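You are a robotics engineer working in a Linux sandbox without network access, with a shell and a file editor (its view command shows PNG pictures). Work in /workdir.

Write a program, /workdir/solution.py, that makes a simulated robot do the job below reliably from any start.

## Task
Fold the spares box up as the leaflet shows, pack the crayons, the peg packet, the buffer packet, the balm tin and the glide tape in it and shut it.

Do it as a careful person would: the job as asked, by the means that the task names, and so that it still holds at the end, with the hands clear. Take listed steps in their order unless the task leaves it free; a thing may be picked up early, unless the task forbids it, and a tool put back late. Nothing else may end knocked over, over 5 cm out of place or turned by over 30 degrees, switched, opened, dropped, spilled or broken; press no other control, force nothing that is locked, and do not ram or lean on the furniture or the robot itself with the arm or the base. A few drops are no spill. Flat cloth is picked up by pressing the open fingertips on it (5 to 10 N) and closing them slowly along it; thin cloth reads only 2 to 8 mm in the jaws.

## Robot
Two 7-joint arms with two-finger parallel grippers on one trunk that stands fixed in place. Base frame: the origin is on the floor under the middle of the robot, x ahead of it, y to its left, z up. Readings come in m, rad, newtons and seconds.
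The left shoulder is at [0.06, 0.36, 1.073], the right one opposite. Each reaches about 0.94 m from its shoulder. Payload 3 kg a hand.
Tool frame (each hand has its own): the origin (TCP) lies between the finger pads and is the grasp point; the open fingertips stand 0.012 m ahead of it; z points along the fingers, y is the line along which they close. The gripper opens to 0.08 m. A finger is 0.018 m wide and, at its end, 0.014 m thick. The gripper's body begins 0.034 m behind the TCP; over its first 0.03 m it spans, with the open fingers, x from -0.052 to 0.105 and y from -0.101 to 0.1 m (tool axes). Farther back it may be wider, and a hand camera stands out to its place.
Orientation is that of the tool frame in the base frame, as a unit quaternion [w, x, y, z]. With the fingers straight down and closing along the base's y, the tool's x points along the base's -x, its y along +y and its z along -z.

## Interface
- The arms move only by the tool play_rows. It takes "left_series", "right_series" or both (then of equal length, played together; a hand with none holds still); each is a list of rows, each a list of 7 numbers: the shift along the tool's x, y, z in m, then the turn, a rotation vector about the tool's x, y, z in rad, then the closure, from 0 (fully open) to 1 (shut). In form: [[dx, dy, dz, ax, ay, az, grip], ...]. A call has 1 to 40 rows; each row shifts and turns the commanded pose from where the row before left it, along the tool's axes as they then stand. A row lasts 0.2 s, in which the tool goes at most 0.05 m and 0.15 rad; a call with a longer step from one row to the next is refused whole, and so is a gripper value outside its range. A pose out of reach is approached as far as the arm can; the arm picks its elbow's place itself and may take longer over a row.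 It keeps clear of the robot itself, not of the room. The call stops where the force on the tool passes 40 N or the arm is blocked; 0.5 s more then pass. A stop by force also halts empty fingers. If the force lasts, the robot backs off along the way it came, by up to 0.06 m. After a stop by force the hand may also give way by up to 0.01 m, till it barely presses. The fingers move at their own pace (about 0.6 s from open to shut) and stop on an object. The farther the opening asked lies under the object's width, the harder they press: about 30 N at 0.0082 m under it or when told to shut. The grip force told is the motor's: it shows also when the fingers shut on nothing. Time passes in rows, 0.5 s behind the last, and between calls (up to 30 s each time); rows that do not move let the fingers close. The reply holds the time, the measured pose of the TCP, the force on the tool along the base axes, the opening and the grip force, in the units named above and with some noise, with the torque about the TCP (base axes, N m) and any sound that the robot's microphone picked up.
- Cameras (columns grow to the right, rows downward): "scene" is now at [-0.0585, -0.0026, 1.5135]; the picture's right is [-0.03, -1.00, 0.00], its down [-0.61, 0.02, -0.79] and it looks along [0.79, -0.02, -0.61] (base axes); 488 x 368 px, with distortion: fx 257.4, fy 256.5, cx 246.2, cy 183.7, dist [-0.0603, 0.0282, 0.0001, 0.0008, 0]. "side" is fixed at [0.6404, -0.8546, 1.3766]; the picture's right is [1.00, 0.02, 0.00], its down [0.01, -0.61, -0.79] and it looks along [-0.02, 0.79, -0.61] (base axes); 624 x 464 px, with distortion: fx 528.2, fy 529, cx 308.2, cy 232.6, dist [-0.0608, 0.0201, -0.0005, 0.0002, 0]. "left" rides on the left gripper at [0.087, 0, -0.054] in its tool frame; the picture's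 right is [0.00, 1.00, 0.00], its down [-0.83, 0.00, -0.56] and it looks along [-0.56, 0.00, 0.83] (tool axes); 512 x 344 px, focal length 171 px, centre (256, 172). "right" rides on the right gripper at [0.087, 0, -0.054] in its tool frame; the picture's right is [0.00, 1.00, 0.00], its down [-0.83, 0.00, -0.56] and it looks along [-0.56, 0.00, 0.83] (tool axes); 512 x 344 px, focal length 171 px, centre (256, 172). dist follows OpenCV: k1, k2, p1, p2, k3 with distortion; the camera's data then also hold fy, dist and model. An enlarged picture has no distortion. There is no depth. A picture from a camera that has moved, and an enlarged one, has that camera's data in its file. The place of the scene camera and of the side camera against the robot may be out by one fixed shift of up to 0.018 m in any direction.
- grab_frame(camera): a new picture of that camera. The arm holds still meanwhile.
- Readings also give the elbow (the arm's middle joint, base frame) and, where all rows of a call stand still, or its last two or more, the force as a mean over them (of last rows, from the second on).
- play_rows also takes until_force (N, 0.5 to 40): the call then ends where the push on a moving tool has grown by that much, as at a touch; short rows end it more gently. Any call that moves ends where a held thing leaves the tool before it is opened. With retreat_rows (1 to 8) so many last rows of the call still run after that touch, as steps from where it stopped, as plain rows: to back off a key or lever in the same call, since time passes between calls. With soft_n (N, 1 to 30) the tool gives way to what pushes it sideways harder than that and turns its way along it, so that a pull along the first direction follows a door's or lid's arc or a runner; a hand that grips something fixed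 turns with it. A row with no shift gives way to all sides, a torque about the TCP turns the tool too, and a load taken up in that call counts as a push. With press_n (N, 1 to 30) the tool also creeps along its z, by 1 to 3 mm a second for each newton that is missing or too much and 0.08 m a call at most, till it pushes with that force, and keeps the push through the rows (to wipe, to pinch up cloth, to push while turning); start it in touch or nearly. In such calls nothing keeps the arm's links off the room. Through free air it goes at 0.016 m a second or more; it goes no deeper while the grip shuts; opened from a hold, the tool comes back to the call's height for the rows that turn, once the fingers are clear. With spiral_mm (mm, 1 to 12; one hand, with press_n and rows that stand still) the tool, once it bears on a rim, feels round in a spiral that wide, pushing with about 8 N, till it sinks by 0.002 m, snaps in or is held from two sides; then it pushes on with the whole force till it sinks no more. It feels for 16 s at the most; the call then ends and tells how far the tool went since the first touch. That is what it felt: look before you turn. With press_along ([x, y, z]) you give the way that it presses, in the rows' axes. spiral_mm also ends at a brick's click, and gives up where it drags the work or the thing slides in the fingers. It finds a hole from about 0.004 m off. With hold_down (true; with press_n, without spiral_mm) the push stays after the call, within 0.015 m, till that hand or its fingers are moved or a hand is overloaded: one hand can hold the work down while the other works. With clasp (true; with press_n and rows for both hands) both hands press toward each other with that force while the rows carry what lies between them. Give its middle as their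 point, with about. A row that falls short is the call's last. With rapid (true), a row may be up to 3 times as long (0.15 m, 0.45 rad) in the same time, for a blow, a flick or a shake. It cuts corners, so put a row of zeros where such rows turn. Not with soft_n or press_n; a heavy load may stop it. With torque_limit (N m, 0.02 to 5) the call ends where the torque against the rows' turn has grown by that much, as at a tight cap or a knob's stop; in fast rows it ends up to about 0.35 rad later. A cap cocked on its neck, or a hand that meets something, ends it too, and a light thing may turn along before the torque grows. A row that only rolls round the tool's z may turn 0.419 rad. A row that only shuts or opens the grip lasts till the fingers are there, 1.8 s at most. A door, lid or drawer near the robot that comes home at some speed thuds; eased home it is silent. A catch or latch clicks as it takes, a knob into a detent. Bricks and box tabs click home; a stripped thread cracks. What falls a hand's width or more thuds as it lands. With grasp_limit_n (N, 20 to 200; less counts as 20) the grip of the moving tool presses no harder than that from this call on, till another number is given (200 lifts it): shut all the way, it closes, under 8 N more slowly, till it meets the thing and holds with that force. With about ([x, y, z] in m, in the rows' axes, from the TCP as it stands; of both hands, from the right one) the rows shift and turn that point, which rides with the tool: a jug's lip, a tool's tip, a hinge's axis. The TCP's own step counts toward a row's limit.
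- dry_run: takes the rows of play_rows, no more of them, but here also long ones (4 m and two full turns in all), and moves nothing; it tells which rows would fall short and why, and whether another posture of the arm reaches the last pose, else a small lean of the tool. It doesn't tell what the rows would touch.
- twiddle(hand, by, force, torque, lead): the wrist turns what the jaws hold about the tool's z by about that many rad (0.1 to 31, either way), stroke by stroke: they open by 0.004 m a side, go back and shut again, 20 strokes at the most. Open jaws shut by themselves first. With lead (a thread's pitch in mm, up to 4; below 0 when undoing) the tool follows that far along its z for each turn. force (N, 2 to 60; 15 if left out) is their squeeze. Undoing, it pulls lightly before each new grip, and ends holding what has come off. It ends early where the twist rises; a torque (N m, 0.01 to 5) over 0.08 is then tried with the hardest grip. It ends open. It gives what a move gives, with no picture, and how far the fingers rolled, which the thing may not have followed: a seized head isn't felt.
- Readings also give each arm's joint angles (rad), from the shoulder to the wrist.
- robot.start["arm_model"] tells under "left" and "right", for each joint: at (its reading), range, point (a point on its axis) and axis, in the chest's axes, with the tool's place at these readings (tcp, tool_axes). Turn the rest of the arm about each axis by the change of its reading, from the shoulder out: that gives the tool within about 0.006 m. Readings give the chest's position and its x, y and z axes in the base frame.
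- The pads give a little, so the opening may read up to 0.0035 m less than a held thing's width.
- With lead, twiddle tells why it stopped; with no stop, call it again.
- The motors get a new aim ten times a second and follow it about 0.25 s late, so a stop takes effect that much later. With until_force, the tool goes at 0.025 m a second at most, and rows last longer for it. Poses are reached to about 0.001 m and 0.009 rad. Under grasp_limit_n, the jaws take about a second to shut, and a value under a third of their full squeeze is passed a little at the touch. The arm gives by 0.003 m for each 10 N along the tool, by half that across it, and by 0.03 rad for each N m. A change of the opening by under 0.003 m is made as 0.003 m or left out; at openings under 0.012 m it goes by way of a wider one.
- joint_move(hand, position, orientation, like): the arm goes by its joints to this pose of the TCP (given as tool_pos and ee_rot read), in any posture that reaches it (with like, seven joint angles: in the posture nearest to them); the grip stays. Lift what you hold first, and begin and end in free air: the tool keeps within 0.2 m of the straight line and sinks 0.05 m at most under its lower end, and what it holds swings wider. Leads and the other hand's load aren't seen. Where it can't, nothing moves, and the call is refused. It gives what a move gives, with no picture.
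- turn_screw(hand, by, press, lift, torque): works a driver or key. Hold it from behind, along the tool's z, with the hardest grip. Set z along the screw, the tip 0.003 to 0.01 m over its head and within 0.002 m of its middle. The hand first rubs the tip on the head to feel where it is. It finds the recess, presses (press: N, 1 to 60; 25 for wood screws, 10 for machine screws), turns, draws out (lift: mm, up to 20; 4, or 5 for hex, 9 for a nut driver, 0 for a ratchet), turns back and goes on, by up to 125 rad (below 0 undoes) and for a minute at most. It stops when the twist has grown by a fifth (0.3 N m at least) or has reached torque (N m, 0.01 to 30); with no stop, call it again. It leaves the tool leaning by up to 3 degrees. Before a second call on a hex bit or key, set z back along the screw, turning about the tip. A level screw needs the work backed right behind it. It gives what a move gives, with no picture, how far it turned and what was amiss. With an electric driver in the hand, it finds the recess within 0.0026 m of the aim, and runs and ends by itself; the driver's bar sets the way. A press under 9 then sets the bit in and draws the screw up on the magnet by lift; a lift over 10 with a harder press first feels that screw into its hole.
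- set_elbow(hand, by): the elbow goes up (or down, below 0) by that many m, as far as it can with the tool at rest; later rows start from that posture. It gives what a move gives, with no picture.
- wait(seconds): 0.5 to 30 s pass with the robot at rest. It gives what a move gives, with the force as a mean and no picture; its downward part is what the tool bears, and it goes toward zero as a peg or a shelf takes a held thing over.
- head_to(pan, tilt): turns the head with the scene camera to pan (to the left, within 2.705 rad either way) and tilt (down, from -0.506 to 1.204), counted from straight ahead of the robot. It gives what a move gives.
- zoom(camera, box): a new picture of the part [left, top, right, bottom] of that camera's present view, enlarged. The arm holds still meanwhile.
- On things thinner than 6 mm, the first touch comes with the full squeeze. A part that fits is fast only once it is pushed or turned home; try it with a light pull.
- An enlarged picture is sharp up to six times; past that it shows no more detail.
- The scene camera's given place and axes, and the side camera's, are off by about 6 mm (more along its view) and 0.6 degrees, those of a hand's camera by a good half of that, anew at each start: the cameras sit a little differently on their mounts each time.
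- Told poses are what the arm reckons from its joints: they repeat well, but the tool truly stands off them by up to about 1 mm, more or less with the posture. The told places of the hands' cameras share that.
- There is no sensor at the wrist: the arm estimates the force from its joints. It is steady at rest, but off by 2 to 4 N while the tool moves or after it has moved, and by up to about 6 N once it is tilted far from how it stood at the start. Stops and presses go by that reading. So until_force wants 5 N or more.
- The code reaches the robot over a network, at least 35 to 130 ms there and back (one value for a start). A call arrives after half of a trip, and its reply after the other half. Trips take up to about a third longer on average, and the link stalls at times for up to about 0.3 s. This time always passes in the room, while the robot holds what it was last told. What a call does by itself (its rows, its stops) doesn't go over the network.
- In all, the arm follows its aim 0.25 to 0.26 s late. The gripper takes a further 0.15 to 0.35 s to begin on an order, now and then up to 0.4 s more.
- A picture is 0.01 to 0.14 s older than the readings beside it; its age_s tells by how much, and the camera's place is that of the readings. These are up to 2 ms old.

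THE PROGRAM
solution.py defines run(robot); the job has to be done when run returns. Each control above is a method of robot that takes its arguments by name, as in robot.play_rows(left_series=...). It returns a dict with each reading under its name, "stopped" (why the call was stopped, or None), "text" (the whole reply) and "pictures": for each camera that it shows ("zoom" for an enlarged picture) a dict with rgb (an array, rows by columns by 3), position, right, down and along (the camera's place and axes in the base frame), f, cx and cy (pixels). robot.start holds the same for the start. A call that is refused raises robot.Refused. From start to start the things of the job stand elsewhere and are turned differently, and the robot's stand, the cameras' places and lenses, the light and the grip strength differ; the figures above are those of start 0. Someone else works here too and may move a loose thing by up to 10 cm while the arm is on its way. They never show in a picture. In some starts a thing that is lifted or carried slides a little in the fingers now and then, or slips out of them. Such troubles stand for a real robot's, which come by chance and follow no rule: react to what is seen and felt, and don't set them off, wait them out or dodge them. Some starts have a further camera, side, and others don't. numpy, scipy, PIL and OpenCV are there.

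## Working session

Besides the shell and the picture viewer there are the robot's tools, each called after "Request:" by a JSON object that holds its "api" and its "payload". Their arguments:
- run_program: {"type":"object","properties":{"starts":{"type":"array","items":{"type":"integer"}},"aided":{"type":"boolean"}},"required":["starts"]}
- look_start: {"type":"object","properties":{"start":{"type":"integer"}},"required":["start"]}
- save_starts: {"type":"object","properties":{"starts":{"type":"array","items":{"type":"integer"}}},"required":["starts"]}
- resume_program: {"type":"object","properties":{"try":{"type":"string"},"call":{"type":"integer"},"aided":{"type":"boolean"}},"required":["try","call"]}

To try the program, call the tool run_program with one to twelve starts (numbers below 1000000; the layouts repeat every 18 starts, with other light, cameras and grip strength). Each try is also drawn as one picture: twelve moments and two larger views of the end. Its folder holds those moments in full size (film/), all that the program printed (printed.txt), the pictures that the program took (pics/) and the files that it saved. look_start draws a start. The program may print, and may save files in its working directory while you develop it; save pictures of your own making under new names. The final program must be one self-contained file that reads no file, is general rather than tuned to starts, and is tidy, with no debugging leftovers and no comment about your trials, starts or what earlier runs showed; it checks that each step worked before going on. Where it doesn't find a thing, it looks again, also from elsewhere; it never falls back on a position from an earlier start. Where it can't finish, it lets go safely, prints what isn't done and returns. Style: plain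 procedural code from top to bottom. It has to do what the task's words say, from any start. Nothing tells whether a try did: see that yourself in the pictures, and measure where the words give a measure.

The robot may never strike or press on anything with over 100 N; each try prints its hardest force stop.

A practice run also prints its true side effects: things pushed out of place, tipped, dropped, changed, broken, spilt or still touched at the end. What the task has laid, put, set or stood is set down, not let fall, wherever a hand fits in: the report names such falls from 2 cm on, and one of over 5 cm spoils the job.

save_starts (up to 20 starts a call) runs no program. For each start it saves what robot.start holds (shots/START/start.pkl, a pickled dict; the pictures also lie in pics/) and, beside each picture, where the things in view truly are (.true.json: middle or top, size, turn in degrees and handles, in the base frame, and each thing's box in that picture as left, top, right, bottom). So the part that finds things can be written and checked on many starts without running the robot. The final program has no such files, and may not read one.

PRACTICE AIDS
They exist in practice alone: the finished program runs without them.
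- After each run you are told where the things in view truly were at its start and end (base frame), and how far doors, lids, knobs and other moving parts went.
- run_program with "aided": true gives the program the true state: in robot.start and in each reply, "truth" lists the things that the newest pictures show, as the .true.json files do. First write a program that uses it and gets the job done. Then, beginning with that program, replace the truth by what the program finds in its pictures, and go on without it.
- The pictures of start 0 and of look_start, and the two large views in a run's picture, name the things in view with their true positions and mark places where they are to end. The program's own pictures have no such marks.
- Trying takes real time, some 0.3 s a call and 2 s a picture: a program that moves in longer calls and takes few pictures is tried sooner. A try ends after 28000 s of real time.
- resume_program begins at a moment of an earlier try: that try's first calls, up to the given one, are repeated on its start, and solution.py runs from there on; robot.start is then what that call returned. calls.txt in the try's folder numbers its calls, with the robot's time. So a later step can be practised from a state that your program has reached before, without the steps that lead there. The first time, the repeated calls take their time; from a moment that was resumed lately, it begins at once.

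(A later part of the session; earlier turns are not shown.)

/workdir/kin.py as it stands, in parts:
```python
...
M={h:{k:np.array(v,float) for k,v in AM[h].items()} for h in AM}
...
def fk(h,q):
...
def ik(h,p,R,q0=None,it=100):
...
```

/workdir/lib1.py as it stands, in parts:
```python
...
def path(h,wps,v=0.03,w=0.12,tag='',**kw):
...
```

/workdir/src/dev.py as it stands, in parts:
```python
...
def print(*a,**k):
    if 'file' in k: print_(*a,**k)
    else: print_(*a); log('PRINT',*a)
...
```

```bash
cd /workdir; cat src/e_pack.py; cat B M N R; cat src/dev.py
```

```text
# ---------------------------------------------------------------- packing

def look_for(name):
    """Where a thing lies: on the table at either end of the box, or in the box."""
    ends = [('left', 690, 400), ('right', 690, -250)][::1 if THINGS[name][4][1] > 0 else -1]
    for height in (240, 190, 300):
        for hand, x, y in [ends[0], ('right', world['x'] + 30, 0), ('left', world['x'] + 90, 190), ends[1]]:
            park(OTHER[hand])
            hover(hand, [x, world['y'] + y, world['table'] + height, -10, 0, 0, 80])
            spot = find_thing(picture(hand), name)
            if spot is not None:
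                return spot
    raise Failed(f'the {name} is not seen')


def take(hand, name, spot, grasp):
    """Look at a thing from close by till it is seen at rest, grip it as `grasp` says for its place, and lift it a little."""
    hover(hand, shifted(grasp(spot), z=140))
    for _ in range(4):
        go(hand, shifted(grasp(spot), z=70))
        before, spot = spot, find_thing(picture(hand), name)
        if spot is None or np.linalg.norm((spot - before)[:2]) > 40:
            raise Failed(f'the {name} is not where it was')
        if np.linalg.norm((spot - before)[:2]) < 6:
            break
    go(hand, shifted(grasp(spot), z=24))
    go(hand, grasp(spot), step=5, until_force=10)
    if arm['reply']['stopped']:
        raise Failed(f'the fingers have met something beside the {name}')
    grip(hand, 0, grasp_limit_n=20)
    if np.abs(measured(hand)[6] + 1 - np.array(THINGS[name][0])).min() > 6:
        raise Failed(f'the {name} is not in the jaws')
    go(hand, shifted(arm[hand], z=28), step=10)


def set_down(hand, pose):
    """Lower what the hand holds till it touches, and let go only if that is at about the right height."""
    go(hand, shifted(pose, z=max(arm[hand][2] - pose[2], 25)), step=20)
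    go(hand, pose, step=4, until_force=7)
    if measured(hand)[2] > pose[2] + 12:
        raise Failed('something is in the way of setting it down')
    grip(hand, measured(hand)[6] + 7)
    go(hand, shifted(arm[hand], z=70), step=10)


def grasp_pose(spot, turn, lean, offset, opening):
    """Fingers beside a thing, `offset` from its middle in the direction `turn`, and leaning that way."""
    way = np.array([cos(turn), sin(turn)])
    q = np.array([0, 0, 0, *lean * way, turn, min(opening, 80)])
    q[:3] = [*spot[:2] + offset * way, foot_at(spot) + 12.5] - 7 * tool_axes(q)[:, 2]
    return q


def from_shoulder(hand, spot):
    """How far off a place is for this arm, and in which direction."""
    x, y = spot[:2] - [60, 360 * SIDE[hand]]
    return np.hypot(x, y), np.degrees(np.arctan2(y, x))


def fetch(hand, name, spot):
    """Take a thing that is too far off for an upright hand with a leaning one, and set it down nearer."""
    size, round_ = THINGS[name][:2]

    def grasp(place):
        distance, outward = from_shoulder(hand, place)
        pitch = 90 if size[0] < 70 else 180
        turn = outward if round_ else outward + (place[2] - outward + pitch / 2) % pitch - pitch / 2
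        camera_up = SIDE[hand] * (turn - outward) > -25
        q = grasp_pose(place, turn, 20 if not camera_up else 38 if distance < 875 else 42, min(886 - distance, 0), 80)
        q[5] -= 180 * SIDE[hand] * camera_up
        return q

    def room(place):
        return min([110] + [np.linalg.norm(place - s[:2]) for n, s in world['things'].items() if n != name])

    place = max((np.array([x, SIDE[hand] * y]) for x in (760, 700, 640) for y in (340, 410, 480)), key=room)
    take(hand, name, spot, grasp)
    set_down(hand, np.r_[place, arm[hand][2] - 27.5, arm[hand][3:]])


def put(hand, name, spot):
    """Carry a thing to its place in the box; if it can't be set down there, bring it back."""
    size, round_, _, _, (X, Y, yaw, offset) = THINGS[name]
    yaw *= -SIDE[hand]

    def grasp(place):
        return grasp_pose(place, yaw if round_ else yaw + (place[2] - yaw + 90) % 180 - 90, 0, offset, size[1] + 20)

    take(hand, name, spot, grasp)
    source = shifted(arm[hand], z=-28)
    slot = at([X + offset * cos(yaw), Y + offset * sin(yaw), 11], yaw=yaw)
    inland = np.r_[at([45, Y, 11])[:3], slot[3:]]
    try:
        go(hand, shifted(source, z=64), step=15)
        go(hand, shifted(inland, z=60), shifted(slot, z=60), step=25)
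        check_box(hand)
        set_down(hand, slot)
    except Failed:
        wait(1)
        if measured(hand)[6] > 12:
            go(hand, shifted(arm[hand], z=slot[2] + 60 - arm[hand][2]), step=10)
            set_down(hand, source)
        raise


def well_placed(name, spot):
    """Whether a thing lies near its own place, and clear of where the wings and the flap come down."""
    if spot is None:
        return False
    X, Y = in_box_frame(prism(name, *spot, 0)).T
    return np.linalg.norm(in_box_frame(spot) - THINGS[name][4][:2]) < 14 and np.abs(X).max() < 89 and Y.min() > -66


def pack(name):
    spot, dropped = look_for(name), False
    for _ in range(8):
        if well_placed(name, spot) and not dropped:
            world['things'].pop(name, None)
            return
        hand = 'left' if spot[1] > world['y'] + 130 else 'right'
        park(OTHER[hand])
        try:
            far_off = from_shoulder(hand, spot)[0] > 775 or spot[0] > 815
            (fetch if far_off else put)(hand, name, spot)
            rise(hand)
            spot, dropped = find_thing(picture(hand), name), False
        except Failed as why:
            print(f'Broke off while packing the {name}: {why}')
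            back_off()
            survey()
            spot, dropped = None, True
        if spot is None:
            spot = look_for(name)
    raise Failed(f'the {name} is not in the box')


def pack_box():
    """Pack all things; then look at them together, and see to any that is not in its place."""
    missing = list(THINGS)
    for _ in range(2):
        for name in missing:
            pack(name)
        views = survey()
        missing = [name for name in THINGS if not any(well_placed(name, find_thing(view, name)) for view in views)]


# ---------------------------------------------------------------- shutting

def on_lid(back, lid, radius, lean, X=0, roll=0):
    """Shut fingers on the lid, `radius` from its crease; back wall and lid stand at these angles from flat."""
    along, normal = np.array([0, cos(lid), sin(lid)]), np.array([0, sin(lid), -cos(lid)])
    point = np.array([X, 86.5 + 51 * cos(back), 1.5 + 51 * sin(back)]) + radius * along
    tilt = 180 - lid + lean
    corner = 9 * abs(sin(tilt)) * normal + 9 * np.sign(tilt) * (1 - abs(cos(tilt))) * along
    return at(point + 1.5 * normal + corner, (roll, lean), -90)


def shut_lid():
    """Swing the lid over with the left hand; the right one holds the box, then tucks the flap in."""
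    def guide(Y, height):
        return at([0, Y, height], (0, 40), 90, 60, (-9, 0, 12))

    def lifting(angle):
        return bearing(np.array([-overhang() - 24, 86.5, 1.5]), (0, 1), angle, 203 - 0.35 * angle, (16, -40), -90)

    approach('right', guide(-86, 150))
    go('right', guide(-86, 75))
    go('right', guide(-86, 52), step=3)
    outside = shifted(lifting(0), y=35, z=-10)
    approach('left', outside)
    go('left', shifted(outside, z=50), outside, step=30)
    go('left', shifted(lifting(0), z=-10), step=6)
    go('left', *map(lifting, np.linspace(0, 40, 6)), step=10)
    go('left', on_lid(50, 55, 145, -45, -50, 8), on_lid(65, 70, 140, -50, -25), on_lid(80, 88, 135, -50),
       on_lid(90, 105, 125, -48), on_lid(90, 120, 110, -45), on_lid(90, 135, 92, -37), on_lid(90, 150, 76, -28), step=8)
    go('right', guide(-92, 64), guide(-104, 75), step=5)
    go('left', on_lid(90, 156, 72, -24), on_lid(90, 162, 70, -22), step=4)
    go('right', guide(-88, 75), guide(-72, 74), step=3)
    play({'left': [on_lid(90, 168, 70, -22)], 'right': [guide(-74, 70)]}, step=2)
    go('right', guide(-100, 75), guide(-130, 150), step=20)
    go('left', *[on_lid(90, a, 70, -22) for a in (174, 180, 186)], step=3)
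    wait(8)
    go('left', shifted(arm['left'], z=15), step=3)
    rise('left')
    world.update({'back wall': 88, 'lid': 91, 'flap': 89})


def push_back(inside=125):
    """Push the shut box back onto the table."""
    park('left')
    start = at([-122, 0, 22], opening=80)
    approach('right', start)
    go('right', shifted(start, z=60), start, step=20)
    finish = at([inside - overhang() - 107, 0, 22], opening=80)
    go('right', finish, step=6)
    go('right', shifted(finish, x=-15))
    world['x'] += inside - overhang()


def shut_box():
    work('shutting the lid', shut_lid, 0, ['back wall', 'lid'], lambda: world['back wall'] + world['lid'] > 172)
    work('pushing the box back', push_back, 0, [], lambda: overhang() > 105)


def run(robot):
    arm.update(robot=robot, reply=robot.start, clicks=0, left=np.zeros(7), right=np.zeros(7))
    arm.update({hand: measured(hand) for hand in HANDS})
    world.update({key: 0 for key in [*PANELS, *MOUNT['left'], *MOUNT['right']]}, x=680, y=-100, yaw=0, table=740,
                 latched=False)
    try:
        calibrate()
        views = survey()
        find_edge(views)
        world['things'] = {name: spot for view in views for name in THINGS
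                           if (spot := find_thing(view, name)) is not None}
        world['lane'] = free_lane()
        fold_box()
        pack_box()
        shut_box()
    except (Failed, robot.Refused) as why:
        back_off()
        print(f'Not done: {why}')
#!/bin/bash
# B truth|half|vis|final
cd /workdir; cat src/a_head.py src/b_move.py src/c_see.py src/d_fold.py src/e_pack.py > solution.py
[ $1 = final ] && exit
cat src/dev.py >> solution.py
case $1 in truth) echo "USE_TRUTH=True";; half) echo "USE_TRUTH=1";; *) echo "USE_TRUTH=False";; esac >> solution.py
#!/bin/bash
# summary of the latest run(s): M [pattern] [width]
n=$(ls runs | sort | tail -1 | cut -d_ -f1)
for d in runs/${n}_*; do echo "== $d"; grep -v '^\.' $d/log.txt | sed -e 's/ STATE.*//' -e 's/  */ /g' -e 's/the force on the tool passed its limit/F/' -e 's/; the commanded pose.*//' | grep -E "${1:-.}" | cut -c1-${2:-230}; done
#!/bin/bash
# N run from to [width]: per-call details
sed -e 's/ STATE.*//' -e 's/  */ /g' -e 's/the force on the tool passed its limit/F/' -e 's/; the commanded pose.*//' -e 's/\[ /[/g' -e 's/\. / /g' -e 's/\.\]/]/g' runs/$1/log.txt | awk -v a=$2 -v b=$3 '{ if (match($0,/#[0-9]+/)) n=substr($0,RSTART+1,RLENGTH-1)+0; if (n>=a && n<=b) print }' | grep -v viewpoints | cut -c1-${4:-170}
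#!/usr/bin/env python3
# R run step-pattern truth|vis 'code'  : build a solution that resumes at that STEP
import sys,re,subprocess,textwrap
run,pat,mode=sys.argv[1:4]; code=sys.argv[4] if len(sys.argv)>4 else sys.stdin.read()
l=[l for l in open(f'/workdir/runs/{run}/log.txt') if l.startswith('STEP') and re.search(pat,l.split('STATE')[0])][0]
if code=='rest': code=f"D['from']={pat!r}\nfold_box(); pack_box(); shut_box()"
n=int(re.search(r'#(\d+)',l)[1]); st=l.split('STATE')[1].strip()
subprocess.run(['/workdir/B',mode])
open('/workdir/solution.py','a').write(f'''
def mark(what): log(f"STEP {{what}} #{{D['n']}} STATE",repr((dump_world(),{{h:arm[h].round(2).tolist() for h in HANDS}})))
def dev_run():
{textwrap.indent(textwrap.dedent(code).strip(),'    ')}
def run(robot):
    w,a={st}
    D['n']={n}; world.update(w); world.setdefault('latched',w['inner wall']>90); world['things']={{k:np.array(v) for k,v in w.get('things',{{}}).items()}}; arm.update({{h:np.array(a[h]) for h in a}},robot=Spy(robot),clicks=0,reply=robot.start)
    for t in robot.start.get('truth',[]): D['T'][t['name']]=(D['n'],t)
    try: dev_run()
    except Failed as e: log('FAILED',e)
''')
print(run,n)

# ================= dev =================
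import pickle, time, traceback
np.set_printoptions(precision=1,suppress=True,linewidth=220)
LOG=open('log.txt','w'); D={'n':0,'T':{},'k':0}
def log(*a): print(*a,file=LOG,flush=True)
print_=print
def print(*a,**k):
    if 'file' in k: print_(*a,**k)
    else: print_(*a); log('PRINT',*a)
TN={'left side':'near side','right side':'far side','left front ear':'near front ear','right front ear':'far front ear','left back ear':'near back ear','right back ear':'far back ear','lid flap':'flap','left lid wing':'near wing','right lid wing':'far wing'}
SH={'near side':'sN','far side':'sF','near front ear':'eNf','far front ear':'eFf','near back ear':'eNb','far back ear':'eFb','front wall':'h1','wall top':'h2','inner wall':'h3','back wall':'h4','lid':'h5','flap':'fl','near wing':'wN','far wing':'wF'}
def true_state():
    T=D['T']
    if 'spares box' not in T: return None
    b=T['spares box'][1]; st=dict(world,x=b['centre'][0]*1000,y=b['centre'][1]*1000,yaw=b['yaw']); piv=[]
    for k,(n,t) in T.items():
        m=k.replace('spares box ',''); m=TN.get(m,m)
        if m in SH:
            st[m]=t['now']
            if n>=D['n']-2: piv.append((m,np.array(t['pivot'][:2])*1000))
    def res(p):
        F=panel_frames(dict(st,x=p[0],y=p[1],yaw=p[2])); r=[p[:2]-np.array(b['centre'][:2])*1000,[(p[2]-b['yaw'])*.7]]
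        for m,q in piv:
            i=list(PANELS).index(m); c=np.r_[np.mean(PANELS[m][1][:2],0),0]
            if 'wing' in m: c[1]=219.3
            if 'ear' in m: c[0]=np.sign(c[0])*122.9
            r.append((F[0][i]@c+F[1][i])[:2]-q)
        return np.concatenate(r)
    st['x'],st['y'],st['yaw']=least_squares(res,[st['x'],st['y'],st['yaw']],loss='soft_l1').x
    return st
def dump_world(): return {k:({n:p.round(1).tolist() for n,p in v.items()} if k=='things' else round(float(v),3)) for k,v in world.items()}
class Spy:
    def __init__(s,r): s.r=r; s.start=r.start; s.Refused=r.Refused
    def __getattr__(s,n):
        def f(**k):
            try: r=getattr(s.r,n)(**k)
            except s.Refused as e: D['n']+=1; log(f"#{D['n']} REFUSED {n} {e}",k if n=='joint_move' else ''); raise
            D['n']+=1
            for t in r.get('truth',[]): D['T'][t['name']]=(D['n'],t)
            if n in('play_rows','joint_move','wait'):
                extra=[l[:200] for l in r['text'].split('\n') if l and not l.startswith(('left_','right_','time_s','chest','head pan','left joints','right joints','stops so far'))]
                F={h[0]:np.round(r[h+'_ft_force']) for h in HANDS}; hs=[h for h in HANDS if h+'_series' in k or k.get('hand')==h]
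                fr=[x.name for x in traceback.extract_stack() if x.name not in('f','play','go','<lambda>','work','run','<module>','fold_box','_run_code','_run_module_as_main','dev_run')][-2:]
                A=' '.join(f"{SH[m]}{t['now']:.0f}" for t in r.get('truth',[]) for m in [TN.get(t['name'][11:],t['name'][11:])] if m in SH and abs(t['now']-D.get(m,0))>2)
                for t in r.get('truth',[]):
                    m=TN.get(t['name'][11:],t['name'][11:])
                    if m in SH and abs(t['now']-D.get(m,0))>2: D[m]=t['now']
                log(f"{'!' if extra or r['stopped'] else '.'}#{D['n']}",'>'.join(fr),*[f"{h[0].upper()} z{r[h+'_tool_pos'][2]*1000-752:.1f} w{r[h+'_width']*1000:.1f} q{np.round(np.degrees(r[h+'_joint angles'])).astype(int)}" for h in hs],'F',F['l'],F['r'],A,*extra)
            return r
        return f
_locate=locate
def locate(views,moved=()):
    before=dict(world); t0=time.process_time(); ok=_locate(views,moved); st=true_state(); D['k']+=1
    pickle.dump(dict(views=[{k:v for k,v in w.items() if k not in('smooth','teal','purity')} for w in views],before=before,moved=moved,true=st,things={k:v[1] for k,v in D['T'].items() if k in THINGS}),open(f"view{D['k']:02d}_{D['n']}.pkl",'wb'))
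    f,e=support(views,world)
    s=f"SEE #{D['n']} {ok} {f}/{e} {time.process_time()-t0:.0f}s "+str(np.array([world[k] for k in('x','y','yaw')]))
    if st:
        s+=' err'+str(np.array([world[k]-st[k] for k in('x','y','yaw')]))+' '+' '.join(f"{SH[m]}={st[m]:.0f}"+(f"({world[m]-st[m]:+.0f})" if abs(world[m]-st[m])>2.5 else '') for m in SH if abs(st[m])>2.5 or abs(world[m])>2.5)
        if USE_TRUTH is True: world.update(st); ok=True
    else: s+=' '+' '.join(f"{SH[m]}={world[m]:.0f}" for m in SH if abs(world[m])>2.5)
    log(s+(f" in={overhang():.0f}" if 'edge' in world else '')); return ok
_find_thing=find_thing
def find_thing(view,name,*a,**k):
    p=_find_thing(view,name,*a,**k); t=D['T'].get(name); D['k']+=1
    if 'dump' in D: pickle.dump(dict(view={k:v for k,v in view.items() if k not in('smooth','teal','purity')},name=name,world=dict(world),true=t and t[1]),open(f"thing{D['k']:02d}_{D['n']}.pkl",'wb'))
    if t:
        q=np.array([*np.array(t[1]['centre'][:2])*1000,t[1]['yaw']])
        if 'dump' in D: log('THING',name,q,None if p is None else np.r_[p[:2]-q[:2],(p[2]-q[2]+90)%180-90])
        if t[0]>=D['n']-1 and (USE_TRUTH is True or USE_TRUTH and p is None and 'dump' in D): return q
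    elif 'dump' in D: log('THING',name,p)
    return p
_check_box=check_box
def check_box(hand):
    global support
    s=support
    def spy(*a):
        r=s(*a); log('CHECK',hand,traceback.extract_stack()[-5].name,*r); return r
    support=spy
    try: _check_box(hand)
    finally: support=s
_work=work
def skip(what):
    if 'from' in D and D['from'] in what: del D['from']
    return 'from' in D
def work(what,*a):
    if skip(what): return
    log(f"STEP {what} #{D['n']} STATE",repr((dump_world(),{h:arm[h].round(2).tolist() for h in HANDS}))); _work(what,*a)
_pack=pack
def pack(name):
    if skip('pack '+name): return
    D['dump']=1; log(f"STEP pack {name} #{D['n']} STATE",repr((dump_world(),{h:arm[h].round(2).tolist() for h in HANDS}))); return _pack(name)
_run=run
def run(robot):
    _run(Spy(robot)); log('END',{k:(np.array(v[1]['centre'])*1000,v[1]['tilt']) for k,v in D['T'].items() if k in THINGS})
```

```bash
cd /workdir; cat kin.py; ls runs | tail -8; grep -n "STEP" runs/070_start17/log.txt | cut -c1-60
```

```text
import numpy as np, pickle
from scipy.spatial.transform import Rotation as Ro
np.set_printoptions(precision=3,suppress=True,linewidth=200)
ST=pickle.load(open('/workdir/shots/2/start.pkl','rb')); AM=ST['arm_model']
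CH=np.array([0,0,1.073])
DOWN=np.diag([-1.,1,-1])
def rot(ax,deg):
    v={'x':[1,0,0],'y':[0,1,0],'z':[0,0,1]}[ax] if isinstance(ax,str) else ax
    v=np.array(v,float); return Ro.from_rotvec(v/np.linalg.norm(v)*np.radians(deg)).as_matrix()
def rod(a,t):
    K=np.array([[0,-a[2],a[1]],[a[2],0,-a[0]],[-a[1],a[0],0]]); return np.eye(3)+np.sin(t)*K+(1-np.cos(t))*K@K
M={h:{k:np.array(v,float) for k,v in AM[h].items()} for h in AM}
for h in M:
    M[h]['axis']/=np.linalg.norm(M[h]['axis'],axis=1)[:,None]
def fk(h,q):
    m=M[h]; R=np.eye(3); t=np.zeros(3); P=[];A=[]
    for i in range(7):
        P.append(R@m['point'][i]+t); A.append(R@m['axis'][i])
        Ri=rod(m['axis'][i],q[i]-m['at'][i]); t=R@(m['point'][i]-Ri@m['point'][i])+t; R=R@Ri
    p=R@m['tcp']+t
    P=np.array(P);A=np.array(A)
    J=np.vstack([np.cross(A,p-P).T,A.T])
    return p+CH,R@m['tool_axes'].T,J,P+CH
def ik(h,p,R,q0=None,it=100):
    m=M[h]; q=np.array(m['at'] if q0 is None else q0,float); lo,hi=m['range'].T
    for k in range(it):
        pc,Rc,J,P=fk(h,q)
        e=np.r_[p-pc,0.3*Ro.from_matrix(R@Rc.T).as_rotvec()]
        if np.linalg.norm(e)<2e-4: break
        J=J*np.array([1,1,1,.3,.3,.3])[:,None]
        w=np.ones(7)
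        for _ in range(2):
            Jw=J*w; dq=w*(Jw.T@np.linalg.solve(Jw@Jw.T+4e-4*np.eye(6),e))
            w=np.where(((q<=lo+1e-6)&(dq<0))|((q>=hi-1e-6)&(dq>0)),0,w)
        q=np.clip(q+dq*min(1,0.25/np.abs(dq).max()),lo,hi)
    return q,np.linalg.norm(e)
def tilt(az,t,yaw=0):
    "fingers lean by t deg toward azimuth az"
    a=np.radians(az); return rot([np.sin(a),-np.cos(a),0],t)@rot('z',yaw)@DOWN
if __name__=='__main__':
    for h,pts in (('right',[(0.5,-0.12,0.74),(0.65,-0.25,0.77),(0.65,-0.1,0.77),(0.8,-0.12,0.76)]),('left',[(0.5,-0.08,0.74),(0.65,0,0.77),(0.65,-0.15,0.77),(0.65,0.2,0.77),(0.8,-0.05,0.76)])):
        for p in pts:
            out=[]
            for az in range(0,360,45):
                q=None;last=None
                for t in range(0,95,5):
                    q,e=ik(h,np.array(p),tilt(az,t),q,40)
                    if e<1e-3: last=t; first=t if 'f%d'%az not in locals() else first
                    elif last is not None: break
                out.append((az,last))
            print(h,p,out)
066_start3
067_start0
068_start0
069_start0
070_start0
070_start10
070_start17
070_start3
18:STEP starting the far creases #28 STATE ({'floor': 0.0, '
80:STEP folding the far side #92 STATE ({'floor': 0.0, 'fron
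128:STEP folding the near side #141 STATE ({'floor': 0.0, 'f
173:STEP folding the front ears #186 STATE ({'floor': 0.0, '
211:STEP folding the back ears #224 STATE ({'floor': 0.0, 'f
249:STEP lifting the front wall #262 STATE ({'floor': 0.0, '
289:STEP rolling the front wall in #303 STATE ({'floor': 0.0
323:STEP folding the back ears #337 STATE ({'floor': 0.0, 'f
324:STEP folding the far wing #337 STATE ({'floor': 0.0, 'fr
367:STEP folding the near wing #381 STATE ({'floor': 0.0, 'f
411:STEP folding the flap #426 STATE ({'floor': 0.0, 'front 
454:STEP pack crayons #470 STATE ({'floor': 0.0, 'front wall
475:STEP pack peg packet #490 STATE ({'floor': 0.0, 'front w
496:STEP pack buffer packet #510 STATE ({'floor': 0.0, 'fron
517:STEP pack balm tin #530 STATE ({'floor': 0.0, 'front wal
538:STEP pack glide tape #550 STATE ({'floor': 0.0, 'front w
590:STEP shutting the lid #593 STATE ({'floor': 0.0, 'front 
618:STEP pushing the box back #621 STATE ({'floor': 0.0, 'fr
```

```bash
cd /workdir; n=$(grep "STEP folding the near side" runs/070_start17/log.txt | sed -E 's/.*#([0-9]+) STATE.*/\1/'); ./N 070_start17 $n $((n+45)) 200
```

```text
SEE #141 True 505/507 1s [601.4 -119.7 0.7] err[-0.5 -1.3 -0.1] sF=88 eFf=-15 eFb=-18 wF=21 in=81
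STEP folding the near side #141
.#142 park>hover R z247.8 w79.4 q[-38 -24 29 152 15 50 -20] F [0 -1 2] [0 3 -1] 
.#143 hover>grip L z208.1 w0.0 q[19 28 2 93 3 70 19] F [0 -2 2] [0 2 -1] 
.#144 approach>hover L z148.1 w0.0 q[127 49 -59 138 51 -8 34] F [-0 2 -1] [-1 2 0] 
CHECK left fold_near 371 397
.#146 fold_near_side>fold_near L z-29.4 w0.0 q[113 70 -45 129 23 -20 75] F [1 3 -0] [-0 0 -1] 
.#147 hover>grip R z247.9 w70.4 q[-38 -24 29 152 15 50 -20] F [2 3 -1] [-0 1 -1] 
!#148 approach>hover R z247.9 w70.4 q[-38 -24 29 152 15 50 -20] F [2 3 -1] [0 1 -1] stopped (left hand): the arm was blocked (arm near the robot's body)
PRINT Broke off while folding the near side: stopped (left hand): the arm was blocked (arm near the robot's body)
.#149 back_off>grip L z-29.1 w14.0 q[112 70 -45 130 23 -20 75] F [2 3 -1] [0 1 -1] 
.#150 back_off L z7.4 w14.0 q[121 64 -47 138 25 -18 74] F [1 3 -3] [0 1 -1] 
.#151 back_off L z177.6 w14.0 q[143 44 -74 152 24 -8 58] F [0 3 -2] [0 1 -1] 
.#152 hover>grip R z247.9 w80.0 q[-38 -24 29 152 15 50 -20] F [0 3 -2] [0 1 -1] 
.#154 hover>grip L z177.5 w80.0 q[143 45 -74 152 24 -8 58] F [0 3 -3] [-1 2 2] 
SEE #157 True 509/512 1s [601.3 -119.7 0.7] err[-0.6 -1.3 -0.1] sF=88 eFf=-15 eFb=-18 wF=21 in=81
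.#158 park>hover R z248.7 w80.0 q[-38 -24 29 152 15 51 -20] F [0 -1 1] [1 3 -1] 
.#159 hover>grip L z207.9 w0.0 q[20 28 1 94 4 69 19] F [0 -1 1] [1 2 -2] 
.#160 approach>hover L z148.1 w0.0 q[127 50 -60 139 46 -7 39] F [1 2 -2] [-1 0 -1] 
CHECK left fold_near 372 398
.#162 fold_near_side>fold_near L z-30.2 w0.0 q[113 71 -45 129 22 -19 76] F [0 1 -1] [0 3 -1] 
.#163 hover>grip R z248.1 w69.9 q[-38 -24 29 152 15 51 -20] F [1 2 -1] [0 3 -1] 
.#164 approach>hover R z147.4 w69.9 q[6 21 14 119 -13 35 -151] F [1 2 -1] [0 1 -0] 
CHECK right hold 232 255
.#166 fold_near>hold R z15.6 w69.9 q[12 38 8 116 -18 21 -146] F [1 2 -1] [1 3 -1] 
.#167 fold_near>hold R z7.0 w69.9 q[12 39 7 116 -19 21 -146] F [1 2 -1] [-1 3 -1] 
.#168 fold_near>hold R z4.1 w69.7 q[12 39 7 116 -19 20 -146] F [1 2 -1] [-3 1 12] 
.#169 fold_near>hold R z4.0 w69.7 q[12 39 7 116 -19 20 -146] F [1 2 -1] [-4 0 20] 
.#170 fold_near>hold R z4.0 w69.7 q[12 39 7 116 -19 20 -146] F [1 2 -1] [-1 2 21] 
.#171 fold_near_side>fold_near L z27.8 w0.0 q[96 64 -47 119 13 -16 67] F [-14 6 -0] [5 1 21] sN139 eNb-8 eNf-8
.#172 fold_near>crease_for L z25.6 w0.0 q[95 64 -46 118 13 -16 67] F [-14 6 6] [6 1 20] sN143 eNb-18 eNf-18
.#173 fold_near>crease_for L z24.5 w0.0 q[95 65 -46 118 13 -16 67] F [-16 6 8] [6 1 20] sN146 eNb-24 eNf-24
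.#174 fold_near>crease_for L z23.8 w0.0 q[95 65 -46 118 13 -16 67] F [-15 6 7] [6 1 20] eNb-28 eNf-28
.#175 crease_for>wait F [-13 5 5] [6 1 20] sN149 eNb-38 eNf-38
.#176 fold_near_side>fold_near L z25.0 w0.0 q[106 63 -48 128 19 -18 68] F [2 2 -1] [6 1 20] sN88 eNb-18 eNf-18
.#177 fold_near>rise R z147.1 w69.9 q[5 21 15 120 -13 35 -151] F [1 1 -2] [-1 1 -2] 
.#178 fold_near_side>fold_near R z198.1 w69.9 q[-3 12 16 125 -7 38 -164] F [1 1 -2] [0 1 -1] 
.#179 fold_near_side>fold_near L z25.1 w0.0 q[110 63 -48 130 21 -17 69] F [1 3 -2] [1 2 -0] 
.#180 fold_near>rise L z148.7 w0.0 q[120 48 -62 137 19 -9 59] F [-0 3 -3] [1 2 -1] 
.#181 hover>grip R z198.2 w80.0 q[-3 12 16 125 -7 38 -164] F [-1 3 -3] [1 2 -1] 
.#183 hover>grip L z148.1 w80.0 q[120 48 -62 137 19 -9 60] F [1 3 -2] [1 1 0] 
SEE #186 True 665/669 2s [602.5 -120.8 0.2] err[-1.1 -1.4 0 ] sN=88 sF=88 eNf=-18 eFf=-15(-3) eNb=-18 eFb=-18 wF=21 in=82
STEP folding the front ears #186
```

```bash
cd /workdir; cat > w/post.py <<'EOF'
import sys; sys.path.insert(0,'/workdir')
from kin import *
import importlib.util
src=''.join(open(f'/workdir/src/{f}.py').read() for f in ('a_head','b_move','c_see','d_fold','e_pack'))
S={}; exec(src,S)
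W=S['world']; W.update(x=601,y=-120,yaw=0,table=740)
def sols(h,q,n=300,seed=0):
    rng=np.random.default_rng(seed); lo,hi=M[h]['range'].T; out=[]
    for i in range(n):
        qq,e=ik(h,q[:3]/1000,S['tool_axes'](q),rng.uniform(lo,hi),80)
        if e<1e-3: out.append(qq)
    return np.array(out)
def show(h,qq):
    p,R,J,P=fk(h,qq); lo,hi=M[h]['range'].T
    print(np.degrees(qq).round().astype(int),'elbow',(P[3]*1000).round(),'wrist',(P[5]*1000).round(),'room',np.degrees(np.minimum(qq-lo,hi-qq).min()).round())
if __name__=='__main__':
    for h in M: print(h,np.degrees(M[h]['range']).round().tolist())
    pose=lambda a,lean=(48,-10):S['bearing'](np.array([-96,30,1.5]),(-1,0),a,40.5,lean,0)
    out=S['shifted'](pose(-25),x=-40); print(out)
    for q in (S['shifted'](out,z=900-out[2]),out):
        s=sols('left',q); s=s[np.argsort(s[:,0])]
        print('---',q)
        for qq in s[::max(1,len(s)//22)]: show('left',qq)
EOF
python3 w/post.py
```

```text
left [[-164.0, 164.0], [-99.0, 99.0], [-164.0, 164.0], [6.0, 174.0], [-164.0, 164.0], [-33.0, 179.0], [-209.0, 119.0]]
right [[-164.0, 164.0], [-99.0, 99.0], [-164.0, 164.0], [6.0, 174.0], [-164.0, 164.0], [-33.0, 179.0], [-209.0, 119.0]]
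[414.678 -79.463 722.785  48.    -10.      0.      0.   ]
--- [414.678 -79.463 900.     48.    -10.      0.      0.   ]
[-90 -33 162 125  87 -33 -18] elbow [  88.  122. 1295.] wrist [204. -80. 978.] room 0.0
[-63 -47 129 117 133 -15 -52] elbow [  -3.   93. 1249.] wrist [ 221. -120. 1007.] room 18.0
[-62 -50 122 112 163 -14 -84] elbow [  -4.   89. 1243.] wrist [ 249. -134. 1042.] room 1.0
[ -59  -40  107  132  -85   -1 -209] elbow [  12.  128. 1298.] wrist [ 316.   -0. 1086.] room 0.0
[-53 -49 104 139 -46  -9 119] elbow [ -27.  111. 1266.] wrist [ 296.   31. 1055.] room 0.0
[-53 -49 104 139 -46  -9 118] elbow [ -27.  111. 1265.] wrist [ 295.   32. 1055.] room 1.0
[-52 -48 113 143   7 -10  72] elbow [ -36.  111. 1261.] wrist [ 249.   33. 1003.] room 23.0
[-41 -74 109 132  96  16   6] elbow [-125.   97. 1131.] wrist [204. -44. 970.] room 25.0
[-35 -95 103 133 103  35  11] elbow [-152.  116. 1028.] wrist [205. -37. 969.] room 4.0
[-34 -99 102 133 105  39  12] elbow [-153.  121. 1007.] wrist [205. -35. 969.] room 0.0
[ -25   98   87  141 -146  103  108] elbow [ 378.  418. 1027.] wrist [ 286.   37. 1043.] room 1.0
[ -23   79   85  139 -134   92  119] elbow [ 378.  408. 1128.] wrist [ 296.   31. 1055.] room 0.0
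[ 90  33 -19 125  87 -33 -18] elbow [  87.  121. 1294.] wrist [204. -80. 978.] room 0.0
[ 91  33 -20 125  88 -32 -18] elbow [  84.  121. 1294.] wrist [204. -80. 978.] room 1.0
[ 108   25  -56  132  -95   14 -209] elbow [  72.  173. 1340.] wrist [ 316.   -0. 1086.] room 0.0
[ 108   25  -57  132  -95   14 -209] elbow [  72.  173. 1340.] wrist [ 316.   -0. 1086.] room 0.0
[ 108   25  -57  132  -95   14 -209] elbow [  72.  173. 1340.] wrist [ 316.   -0. 1086.] room 0.0
[ 108   25  -57  132  -95   14 -209] elbow [  72.  173. 1340.] wrist [ 316.   -0. 1086.] room 0.0
[118  50 -58 112 164 -14 -85] elbow [  -4.   89. 1243.] wrist [ 250. -134. 1043.] room 0.0
[ 120   52  -67  112 -162  -14 -120] elbow [  -7.   88. 1240.] wrist [ 286. -119. 1080.] room 2.0
[ 125   62  -83  125  -98  -21 -183] elbow [ -37.   80. 1211.] wrist [ 321.  -36. 1100.] room 12.0
[127  49 -76 139 -46  -9 119] elbow [ -27.  111. 1266.] wrist [ 296.   31. 1055.] room 0.0
[127  49 -76 139 -46  -9 119] elbow [ -27.  111. 1266.] wrist [ 295.   31. 1055.] room 0.0
[144  91 -76 133 102  32  10] elbow [-150.  111. 1047.] wrist [205. -39. 969.] room 8.0
[ 155  -91  -93  140 -142  100  112] elbow [ 381.  417. 1061.] wrist [ 289.   35. 1047.] room 7.0
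--- [414.678 -79.463 722.785  48.    -10.      0.      0.   ]
[-164  -50 -141  125 -130   59 -205] elbow [ 319.  232. 1225.] wrist [318.  -6. 912.] room 0.0
[-156  -47 -148  124 -127   55 -201] elbow [ 297.  209. 1239.] wrist [319. -10. 914.] room 8.0
[ -95  -46  151  118 -117   22 -177] elbow [ 125.   86. 1238.] wrist [320. -46. 924.] room 13.0
[ -74  -63  129  112 -124    3 -151] elbow [  35.   49. 1169.] wrist [311. -84. 922.] room 35.0
[-65 -77 131 103 164  -5 -63] elbow [ -19.   44. 1093.] wrist [ 230. -128.  842.] room 0.0
[-64 -78 131 104 155  -5 -53] elbow [ -25.   45. 1088.] wrist [ 222. -120.  830.] room 9.0
[-62 -78 122 130 -20 -21 119] elbow [ -30.   47. 1098.] wrist [295.  31. 878.] room 0.0
[ -58  -86  113  125  -48  -24 -208] elbow [ -42.   50. 1061.] wrist [316.  -1. 909.] room 1.0
[-46 -97 124 117 117  15   7] elbow [-107.   92.  991.] wrist [204. -43. 792.] room 2.0
[-44 -99 123 117 117  17   9] elbow [-112.   99.  979.] wrist [205. -39. 792.] room 0.0
[ -21   99   66  130 -161   91  119] elbow [373. 400. 990.] wrist [295.  31. 878.] room 0.0
[ -21   99   66  130 -160   91  119] elbow [374. 399. 992.] wrist [296.  31. 878.] room 0.0
[   9   55   46  125 -133   65 -209] elbow [ 341.  257. 1205.] wrist [316.  -0. 909.] room 0.0
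[   9   55   46  125 -133   65 -209] elbow [ 340.  257. 1205.] wrist [316.  -0. 909.] room 0.0
[  17   50   38  124 -129   59 -204] elbow [ 316.  228. 1227.] wrist [318.  -6. 912.] room 5.0
[  85   47  -30  118 -117   21 -177] elbow [ 123.   85. 1237.] wrist [320. -46. 924.] room 32.0
[  99   55  -43  115 -118   11 -166] elbow [  71.   61. 1204.] wrist [317. -63. 925.] room 43.0
[102  65 -32 124  51 -25  41] elbow [  34.   42. 1144.] wrist [221.   5. 800.] room 8.0
[ 113   74  -53  103 -164   -5 -101] elbow [  -1.   42. 1113.] wrist [ 267. -131.  884.] room 0.0
[115  77 -49 104 160  -5 -59] elbow [ -21.   44. 1091.] wrist [ 226. -125.  837.] room 4.0
[118  78 -58 130 -20 -21 119] elbow [ -30.   47. 1098.] wrist [295.  31. 878.] room 0.0
[ 124   96  -73  121  -60  -31 -189] elbow [ -51.   58. 1015.] wrist [321. -28. 921.] room 2.0
[ 159  -99 -114  130 -161   91  119] elbow [373. 400. 990.] wrist [295.  31. 878.] room 0.0
```

```bash
cd /workdir; cat > w/post2.py <<'EOF'
from post import *
def track(h,poses,q0):
    out=[];q=q0
    for p in poses:
        q,e=ik(h,p[:3]/1000,S['tool_axes'](p),q,60)
        if e>1e-3: return None
        out.append(q)
    return out
def score(h,q):
    lo,hi=M[h]['range'].T; P=fk(h,q)[3]*1000; s=1 if h=='left' else -1
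    return np.degrees(np.minimum(q-lo,hi-q).min()), np.hypot(P[3][0],P[3][1]) 
for what,h,cr,w,top in (('side','left',[-96,30,1.5],40.5,152),('side','right',[-96,-30,1.5],40.5,152),('wing','right',[-92,216,1.5],31,157),('wing','left',[-92,240,1.5],31,157)):
  s=1 if h=='left' else -1
  for lean in ((48,-10*s),(44,-25*s),(40,0)):
    pose=lambda a:S['bearing'](np.array(cr),(-1,0),a,w,lean,0)
    out=S['shifted'](pose(-25),x=-40)
    res=[]
    for q in (S['shifted'](out,z=900-out[2]),out,pose(top)):
        ss=sols(h,q,60)
        sc=[score(h,x) for x in ss]
        good=[(c[1],x) for c,x in zip(sc,ss) if c[0]>6]
        res.append('none' if not good else f"{np.degrees(max(good,key=lambda g:g[0])[1]).round().astype(int)} el{max(g[0] for g in good):.0f}")
    print(what,h,lean,*res,sep=' | ')
EOF
cd w; time python3 post2.py; cd ..; n=$(grep "STEP folding the near wing" runs/070_start17/log.txt | sed -E 's/.*#([0-9]+) STATE.*/\1/'); ./N 070_start17 $n $((n+24)) 130 | grep -E " R z"
```

```text
side | left | (48, -10) | [144  91 -76 133 102  32  10] el187 | [  28   45   28  123 -126   52 -199] el346 | [  57   43  -13  107 -114   22 -201] el266
side | left | (44, -25) | [  58   14   -8  132 -133   20 -181] el279 | [  15   48   35  126 -149   49 -186] el402 | [   6   50   38  111 -144   35 -203] el439
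side | left | (40, 0) | [106  24 -53 132 -54  18 109] el188 | [-54 -82 126 118  83  16  22] el96 | [ -15   87   73  112 -134   82  106] el534
side | right | (48, 10) | [ -96   13  123  161 -140   30 -203] el415 | [  39   29   -4  150 -157   48 -166] el325 | [ 124  -76 -116  141 -158   60  113] el652
side | right | (44, 25) | [  88  -90 -108  168 -150   56   92] el690 | none | none
side | right | (40, 0) | [ -69   76   91  165 -125   83  102] el664 | [ 122  -84 -122  154 -157   82  109] el659 | [ 122  -84 -111  141 -145   73   97] el657
wing | right | (48, 10) | [-38 -92 103 131 102  32   9] el173 | [  23   47   32  122 -127   53 -203] el366 | [  57   44  -12  106 -114   22 -201] el264
wing | right | (44, 25) | [  60   16  -11  129 -133   18 -180] el274 | [  16   48   33  124 -148   46 -186] el395 | [  12   49   33  109 -143   33 -198] el416
wing | right | (40, 0) | [ -17   79   87  129 -120   96  112] el532 | [-89 -65 153  91 142 -24 -65] el102 | [ -14   88   73  111 -134   82  106] el529
wing | left | (48, -10) | [ 107  -92 -100  166 -149   84   97] el678 | [ -12   40   39  149 -155   57 -196] el480 | [   6   32   21  132 -152   36 -192] el420
wing | left | (44, -25) | [ -80   82   78  163 -149   55  104] el685 | none | none
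wing | left | (40, 0) | [ 118  -86  -91  161 -129   93   99] el661 | [ 124  -93 -120  151 -158   87  104] el651 | [ 128  -86 -111  138 -145   75   99] el646
.#383 hover>grip R z208.3 w35.0 q[8 21 2 105 1 66 9] F [-1 0 1] [0 2 -1] 
.#384 approach>hover R z147.8 w35.0 q[23 34 1 96 -1 50 -64] F [-1 -0 1] [0 2 -1] 
.#386 slide>lead_box R z87.9 w35.0 q[22 39 1 96 -1 44 -64] F [-0 0 1] [1 2 -1] 
.#387 slide>lead_box R z27.5 w35.0 q[22 46 1 95 -2 39 -63] F [-0 0 0] [2 1 -0] 
.#388 lead_box>grip R z27.4 w3.0 q[22 46 1 95 -2 39 -63] F [-0 0 0] [2 1 -0] 
.#389 slide>lead_box R z28.0 w3.0 q[22 48 2 92 -2 41 -65] F [-0 0 0] [-0 2 -2] 
.#390 lead_box>grip R z28.1 w29.9 q[22 48 2 92 -2 41 -65] F [-0 0 0] [-0 2 -1] 
.#392 hover>grip R z148.4 w79.6 q[21 35 3 94 -2 51 -65] F [0 -0 0] [0 2 -0] 
.#399 hover>grip R z208.4 w0.0 q[10 21 -1 105 3 66 8] F [0 -0 0] [1 0 0] 
.#400 approach>hover R z148.1 w0.0 q[123 44 -63 142 15 -12 62] F [-1 -1 0] [-0 1 -2] 
.#402 fold_near_wing>fold_near R z-25.7 w0.0 q[107 67 -41 130 21 -24 71] F [-0 -1 -0] [0 2 -0] /workdir/kin.py:35: RuntimeWarning: divide by zero encountered in scalar divide
  q=np.clip(q+dq*min(1,0.25/np.abs(dq).max()),lo,hi)

real	0m24.067s
user	0m24.212s
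sys	0m0.040s
```

```bash
cd /workdir; cat > w/post3.py <<'EOF'
from post import *
import warnings; warnings.simplefilter('ignore')
def track(h,poses,q0):
    out=[];q=q0
    for p in poses:
        q,e=ik(h,p[:3]/1000,S['tool_axes'](p),q,80)
        out.append((q,e))
    return out
for x in (595,630):
 W['x']=x
 for what,h,cr,w,top in (('side','left',[-96,30,1.5],40.5,152),('wing','right',[-92,216,1.5],31,157)):
  s=1 if h=='left' else -1
  for lean,yaw in (((47,-12*s),0),((47,-12*s),20*s),((46,-20*s),0),((46,-20*s),15*s)):
    pose=lambda a:S['bearing'](np.array(cr),(-1,0),a,w,lean,yaw)
    out=S['shifted'](pose(-25),x=-40)
    ps=[S['shifted'](out,z=z-out[2]) for z in (900,860,820,780,740)]+[out]+[pose(a) for a in np.linspace(-25,top,8)]
    t=track(h,ps,np.radians([30,40,25,130,-135,45,-180]))
    print(x,what,lean,yaw,*[f"{np.degrees(t[i][0]).round().astype(int)}" for i in (0,5,-1)],'err',round(1000*max(e for _,e in t),1),'elbow',(fk(h,t[-1][0])[3][3]*1000).round())
EOF
cd w; python3 post3.py
```

```text
595 side (47, -12) 0 [  71   14  -18  133 -103   26 -209] [  69   41  -13  121 -122   30 -180] [  61   43  -18  106 -118   18 -194] err 0.2 elbow [ 213.  132. 1249.]
595 side (47, -12) 20 [  26   15   30  134 -106   36 -193] [  31   44   25  124 -128   49 -175] [  25   43   22  110 -123   36 -191] err 0.0 elbow [ 294.  218. 1251.]
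595 side (46, -20) 0 [  26   14   26  135 -120   30 -199] [  29   43   24  126 -140   47 -184] [  25   43   20  110 -135   31 -197] err 0.0 elbow [ 295.  220. 1252.]
595 side (46, -20) 15 [  23   15   30  135 -120   31 -184] [  28   44   26  126 -140   48 -171] [  22   43   23  111 -136   32 -183] err 0.0 elbow [ 299.  227. 1251.]
595 wing (47, 12) 0 [  80   17  -28  131 -102   22 -209] [  75   43  -21  118 -121   25 -178] [  68   46  -25  104 -116   14 -190] err 0.2 elbow [ 196. -112. 1236.]
595 wing (47, 12) -20 [  26   17   29  132 -106   36 -194] [  31   44   24  122 -127   48 -177] [  26   44   22  109 -123   37 -191] err 0.0 elbow [ 295. -213. 1246.]
595 wing (46, 20) 0 [  26   16   26  132 -120   29 -200] [  29   43   23  124 -139   45 -186] [  25   44   21  109 -135   32 -197] err 0.0 elbow [ 296. -216. 1246.]
595 wing (46, 20) -15 [  23   16   29  132 -120   30 -186] [  27   44   25  124 -139   46 -172] [  23   44   23  110 -136   33 -183] err 0.0 elbow [ 301. -223. 1246.]
630 side (47, -12) 0 [  75   18  -26  129 -104   21 -209] [  70   44  -18  116 -124   25 -179] [  63   48  -24  100 -116   12 -194] err 0.2 elbow [ 219.  121. 1229.]
630 side (47, -12) 20 [  24   18   27  130 -108   34 -195] [  29   45   23  120 -129   46 -177] [  24   46   21  105 -122   33 -194] err 0.0 elbow [ 305.  220. 1238.]
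630 side (46, -20) 0 [  24   17   24  130 -122   28 -200] [  27   45   22  121 -142   43 -186] [  24   46   19  104 -135   28 -200] err 0.0 elbow [ 306.  222. 1238.]
630 side (46, -20) 15 [  22   18   28  131 -122   29 -186] [  26   46   25  121 -141   45 -172] [  21   46   21  105 -135   29 -186] err 0.0 elbow [ 310.  229. 1237.]
630 wing (47, 12) 0 [  81   21  -34  126 -103   17 -209] [  74   46  -23  113 -123   21 -177] [  67   51  -29   98 -115    9 -191] err 0.2 elbow [ 208. -107. 1217.]
630 wing (47, 12) -20 [  24   19   27  128 -108   34 -196] [  29   46   23  118 -128   45 -179] [  25   47   20  104 -122   34 -194] err 0.0 elbow [ 306. -216. 1232.]
630 wing (46, 20) 0 [  24   19   24  128 -122   27 -202] [  27   45   22  119 -141   42 -187] [  24   47   19  104 -135   29 -200] err 0.0 elbow [ 307. -218. 1232.]
630 wing (46, 20) -15 [  22   19   27  128 -121   28 -188] [  25   46   24  119 -141   43 -174] [  22   47   21  104 -135   29 -186] err 0.0 elbow [ 312. -226. 1232.]
```

```bash
cd /workdir; cat > w/post4.py <<'EOF'
from post import *
import warnings; warnings.simplefilter('ignore')
def track(h,poses,q0):
    out=[];q=q0
    for p in poses:
        q,e=ik(h,p[:3]/1000,S['tool_axes'](p),q,80)
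        out.append((q,e))
    return out
for x in (595,630):
 W['x']=x
 for what,h,cr,w,top in (('side','right',[-96,-20,1.5],40.5,152),('wing','left',[-92,230,1.5],31,157)):
  s=1 if h=='left' else -1
  for lean,yaw in (((48,0),0),((48,6*s),0),((48,0),10*s),((45,0),0),((48,-6*s),0)):
    pose=lambda a:S['bearing'](np.array(cr),(-1,0),a,w,lean,yaw)
    out=S['shifted'](pose(-25),x=-40)
    ps=[S['shifted'](out,z=z-out[2]) for z in (880,860,820,780,740)]+[out]+[pose(a) for a in np.linspace(-25,top,8)]
    t=track(h,ps,np.radians([20,25,15,150,-135,45,-180]))
    print(x,what,lean,yaw,*[f"{np.degrees(t[i][0]).round().astype(int)}" for i in (0,5,-1)],'err',round(1000*max(e for _,e in t),1),'elbow',(fk(h,t[-1][0])[3][3]*1000).round())
EOF
cd w; python3 post4.py
```

```text
595 side (48, 0) 0 [  21   -2   15  158 -122   30 -208] [  23   30   15  148 -138   51 -189] [  17   28   10  134 -139   35 -201] err 0.0 elbow [ 266. -282. 1314.]
595 side (48, -6) 0 [  53    1  -14  157 -118   36 -209] [  89   42  -40  141 -128   25 -171] [  76   41  -45  128 -138   15 -176] err 20.5 elbow [ 176. -129. 1273.]
595 side (48, 0) -10 [  20   -2   16  158 -122   30 -197] [  22   31   16  148 -139   52 -180] [  16   28   11  134 -139   35 -192] err 0.0 elbow [ 267. -284. 1314.]
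595 side (45, 0) 0 [ -23   -4   58  156 -120   25 -209] [ -14   41   44  150 -141   61 -208] [   4   29   21  134 -137   35 -209] err 0.2 elbow [ 280. -316. 1310.]
595 side (48, 6) 0 [  19   -3   15  158 -135   27 -195] [  20   30   15  150 -148   51 -182] [  16   28   11  134 -149   34 -191] err 0.2 elbow [ 268. -286. 1314.]
595 wing (48, 0) 0 [  67    2  -28  153 -118   31 -209] [  65   33  -20  141 -133   35 -177] [  58   34  -26  129 -138   24 -184] err 2.4 elbow [ 216.  178. 1295.]
595 wing (48, 6) 0 [ 125   28  -84  150 -104   11 -209] [  92   45  -43  136 -123   20 -174] [  80   45  -46  125 -132   12 -178] err 0.1 elbow [ 164.  111. 1257.]
595 wing (48, 0) 10 [  21    1   17  154 -118   32 -201] [  23   32   16  144 -134   50 -183] [  18   30   12  132 -134   37 -194] err 0.2 elbow [ 272.  271. 1305.]
595 wing (45, 0) 0 [ 114    8  -77  151 -116   21 -209] [  83   39  -36  138 -138   23 -165] [  72   40  -39  124 -145   13 -168] err 0.2 elbow [ 187.  135. 1272.]
595 wing (48, -6) 0 [  20    1   16  154 -130   28 -199] [  22   31   16  146 -144   49 -185] [  18   30   12  132 -144   35 -194] err 0.1 elbow [ 273.  274. 1306.]
630 side (48, 0) 0 [  19    2   13  153 -125   29 -209] [  21   32   13  144 -140   48 -192] [  16   31    9  128 -139   32 -203] err 0.2 elbow [ 279. -284. 1303.]
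630 side (48, -6) 0 [ 115   17  -80  150 -114   19 -209] [  83   43  -39  137 -131   24 -172] [  71   43  -43  122 -139   13 -177] err 0.1 elbow [ 199. -133. 1262.]
630 side (48, 0) -10 [  18    2   14  153 -125   29 -199] [  20   32   14  144 -141   48 -182] [  15   31   10  128 -139   33 -194] err 0.2 elbow [ 280. -286. 1302.]
630 side (45, 0) 0 [  92    4  -61  151 -123   23 -209] [  74   38  -33  138 -145   26 -164] [  63   40  -36  121 -152   12 -168] err 0.2 elbow [ 218. -156. 1273.]
630 side (48, 6) 0 [  17    1   13  153 -138   26 -196] [  18   32   13  145 -150   48 -184] [  15   31   10  128 -149   30 -193] err 0.1 elbow [ 281. -288. 1302.]
630 wing (48, 0) 0 [  69    6  -34  148 -120   27 -209] [  64   36  -23  136 -136   31 -176] [  57   37  -28  122 -140   20 -183] err 0.2 elbow [ 228.  171. 1279.]
630 wing (48, 6) 0 [ 113   27  -76  145 -108   12 -209] [  85   45  -41  132 -126   19 -176] [  74   46  -44  120 -132   11 -181] err 0.1 elbow [ 189.  117. 1249.]
630 wing (48, 0) 10 [  20    5   15  149 -120   30 -202] [  21   33   15  140 -136   47 -185] [  17   33   11  126 -134   34 -196] err 0.2 elbow [ 285.  274. 1294.]
630 wing (45, 0) 0 [  91   10  -57  146 -118   19 -209] [  74   39  -32  134 -139   23 -169] [  64   41  -35  119 -144   12 -174] err 0.1 elbow [ 216.  147. 1266.]
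630 wing (48, -6) 0 [  19    5   14  149 -133   27 -200] [  20   33   14  141 -146   46 -187] [  16   33   11  126 -145   32 -196] err 0.1 elbow [ 286.  277. 1294.]
```

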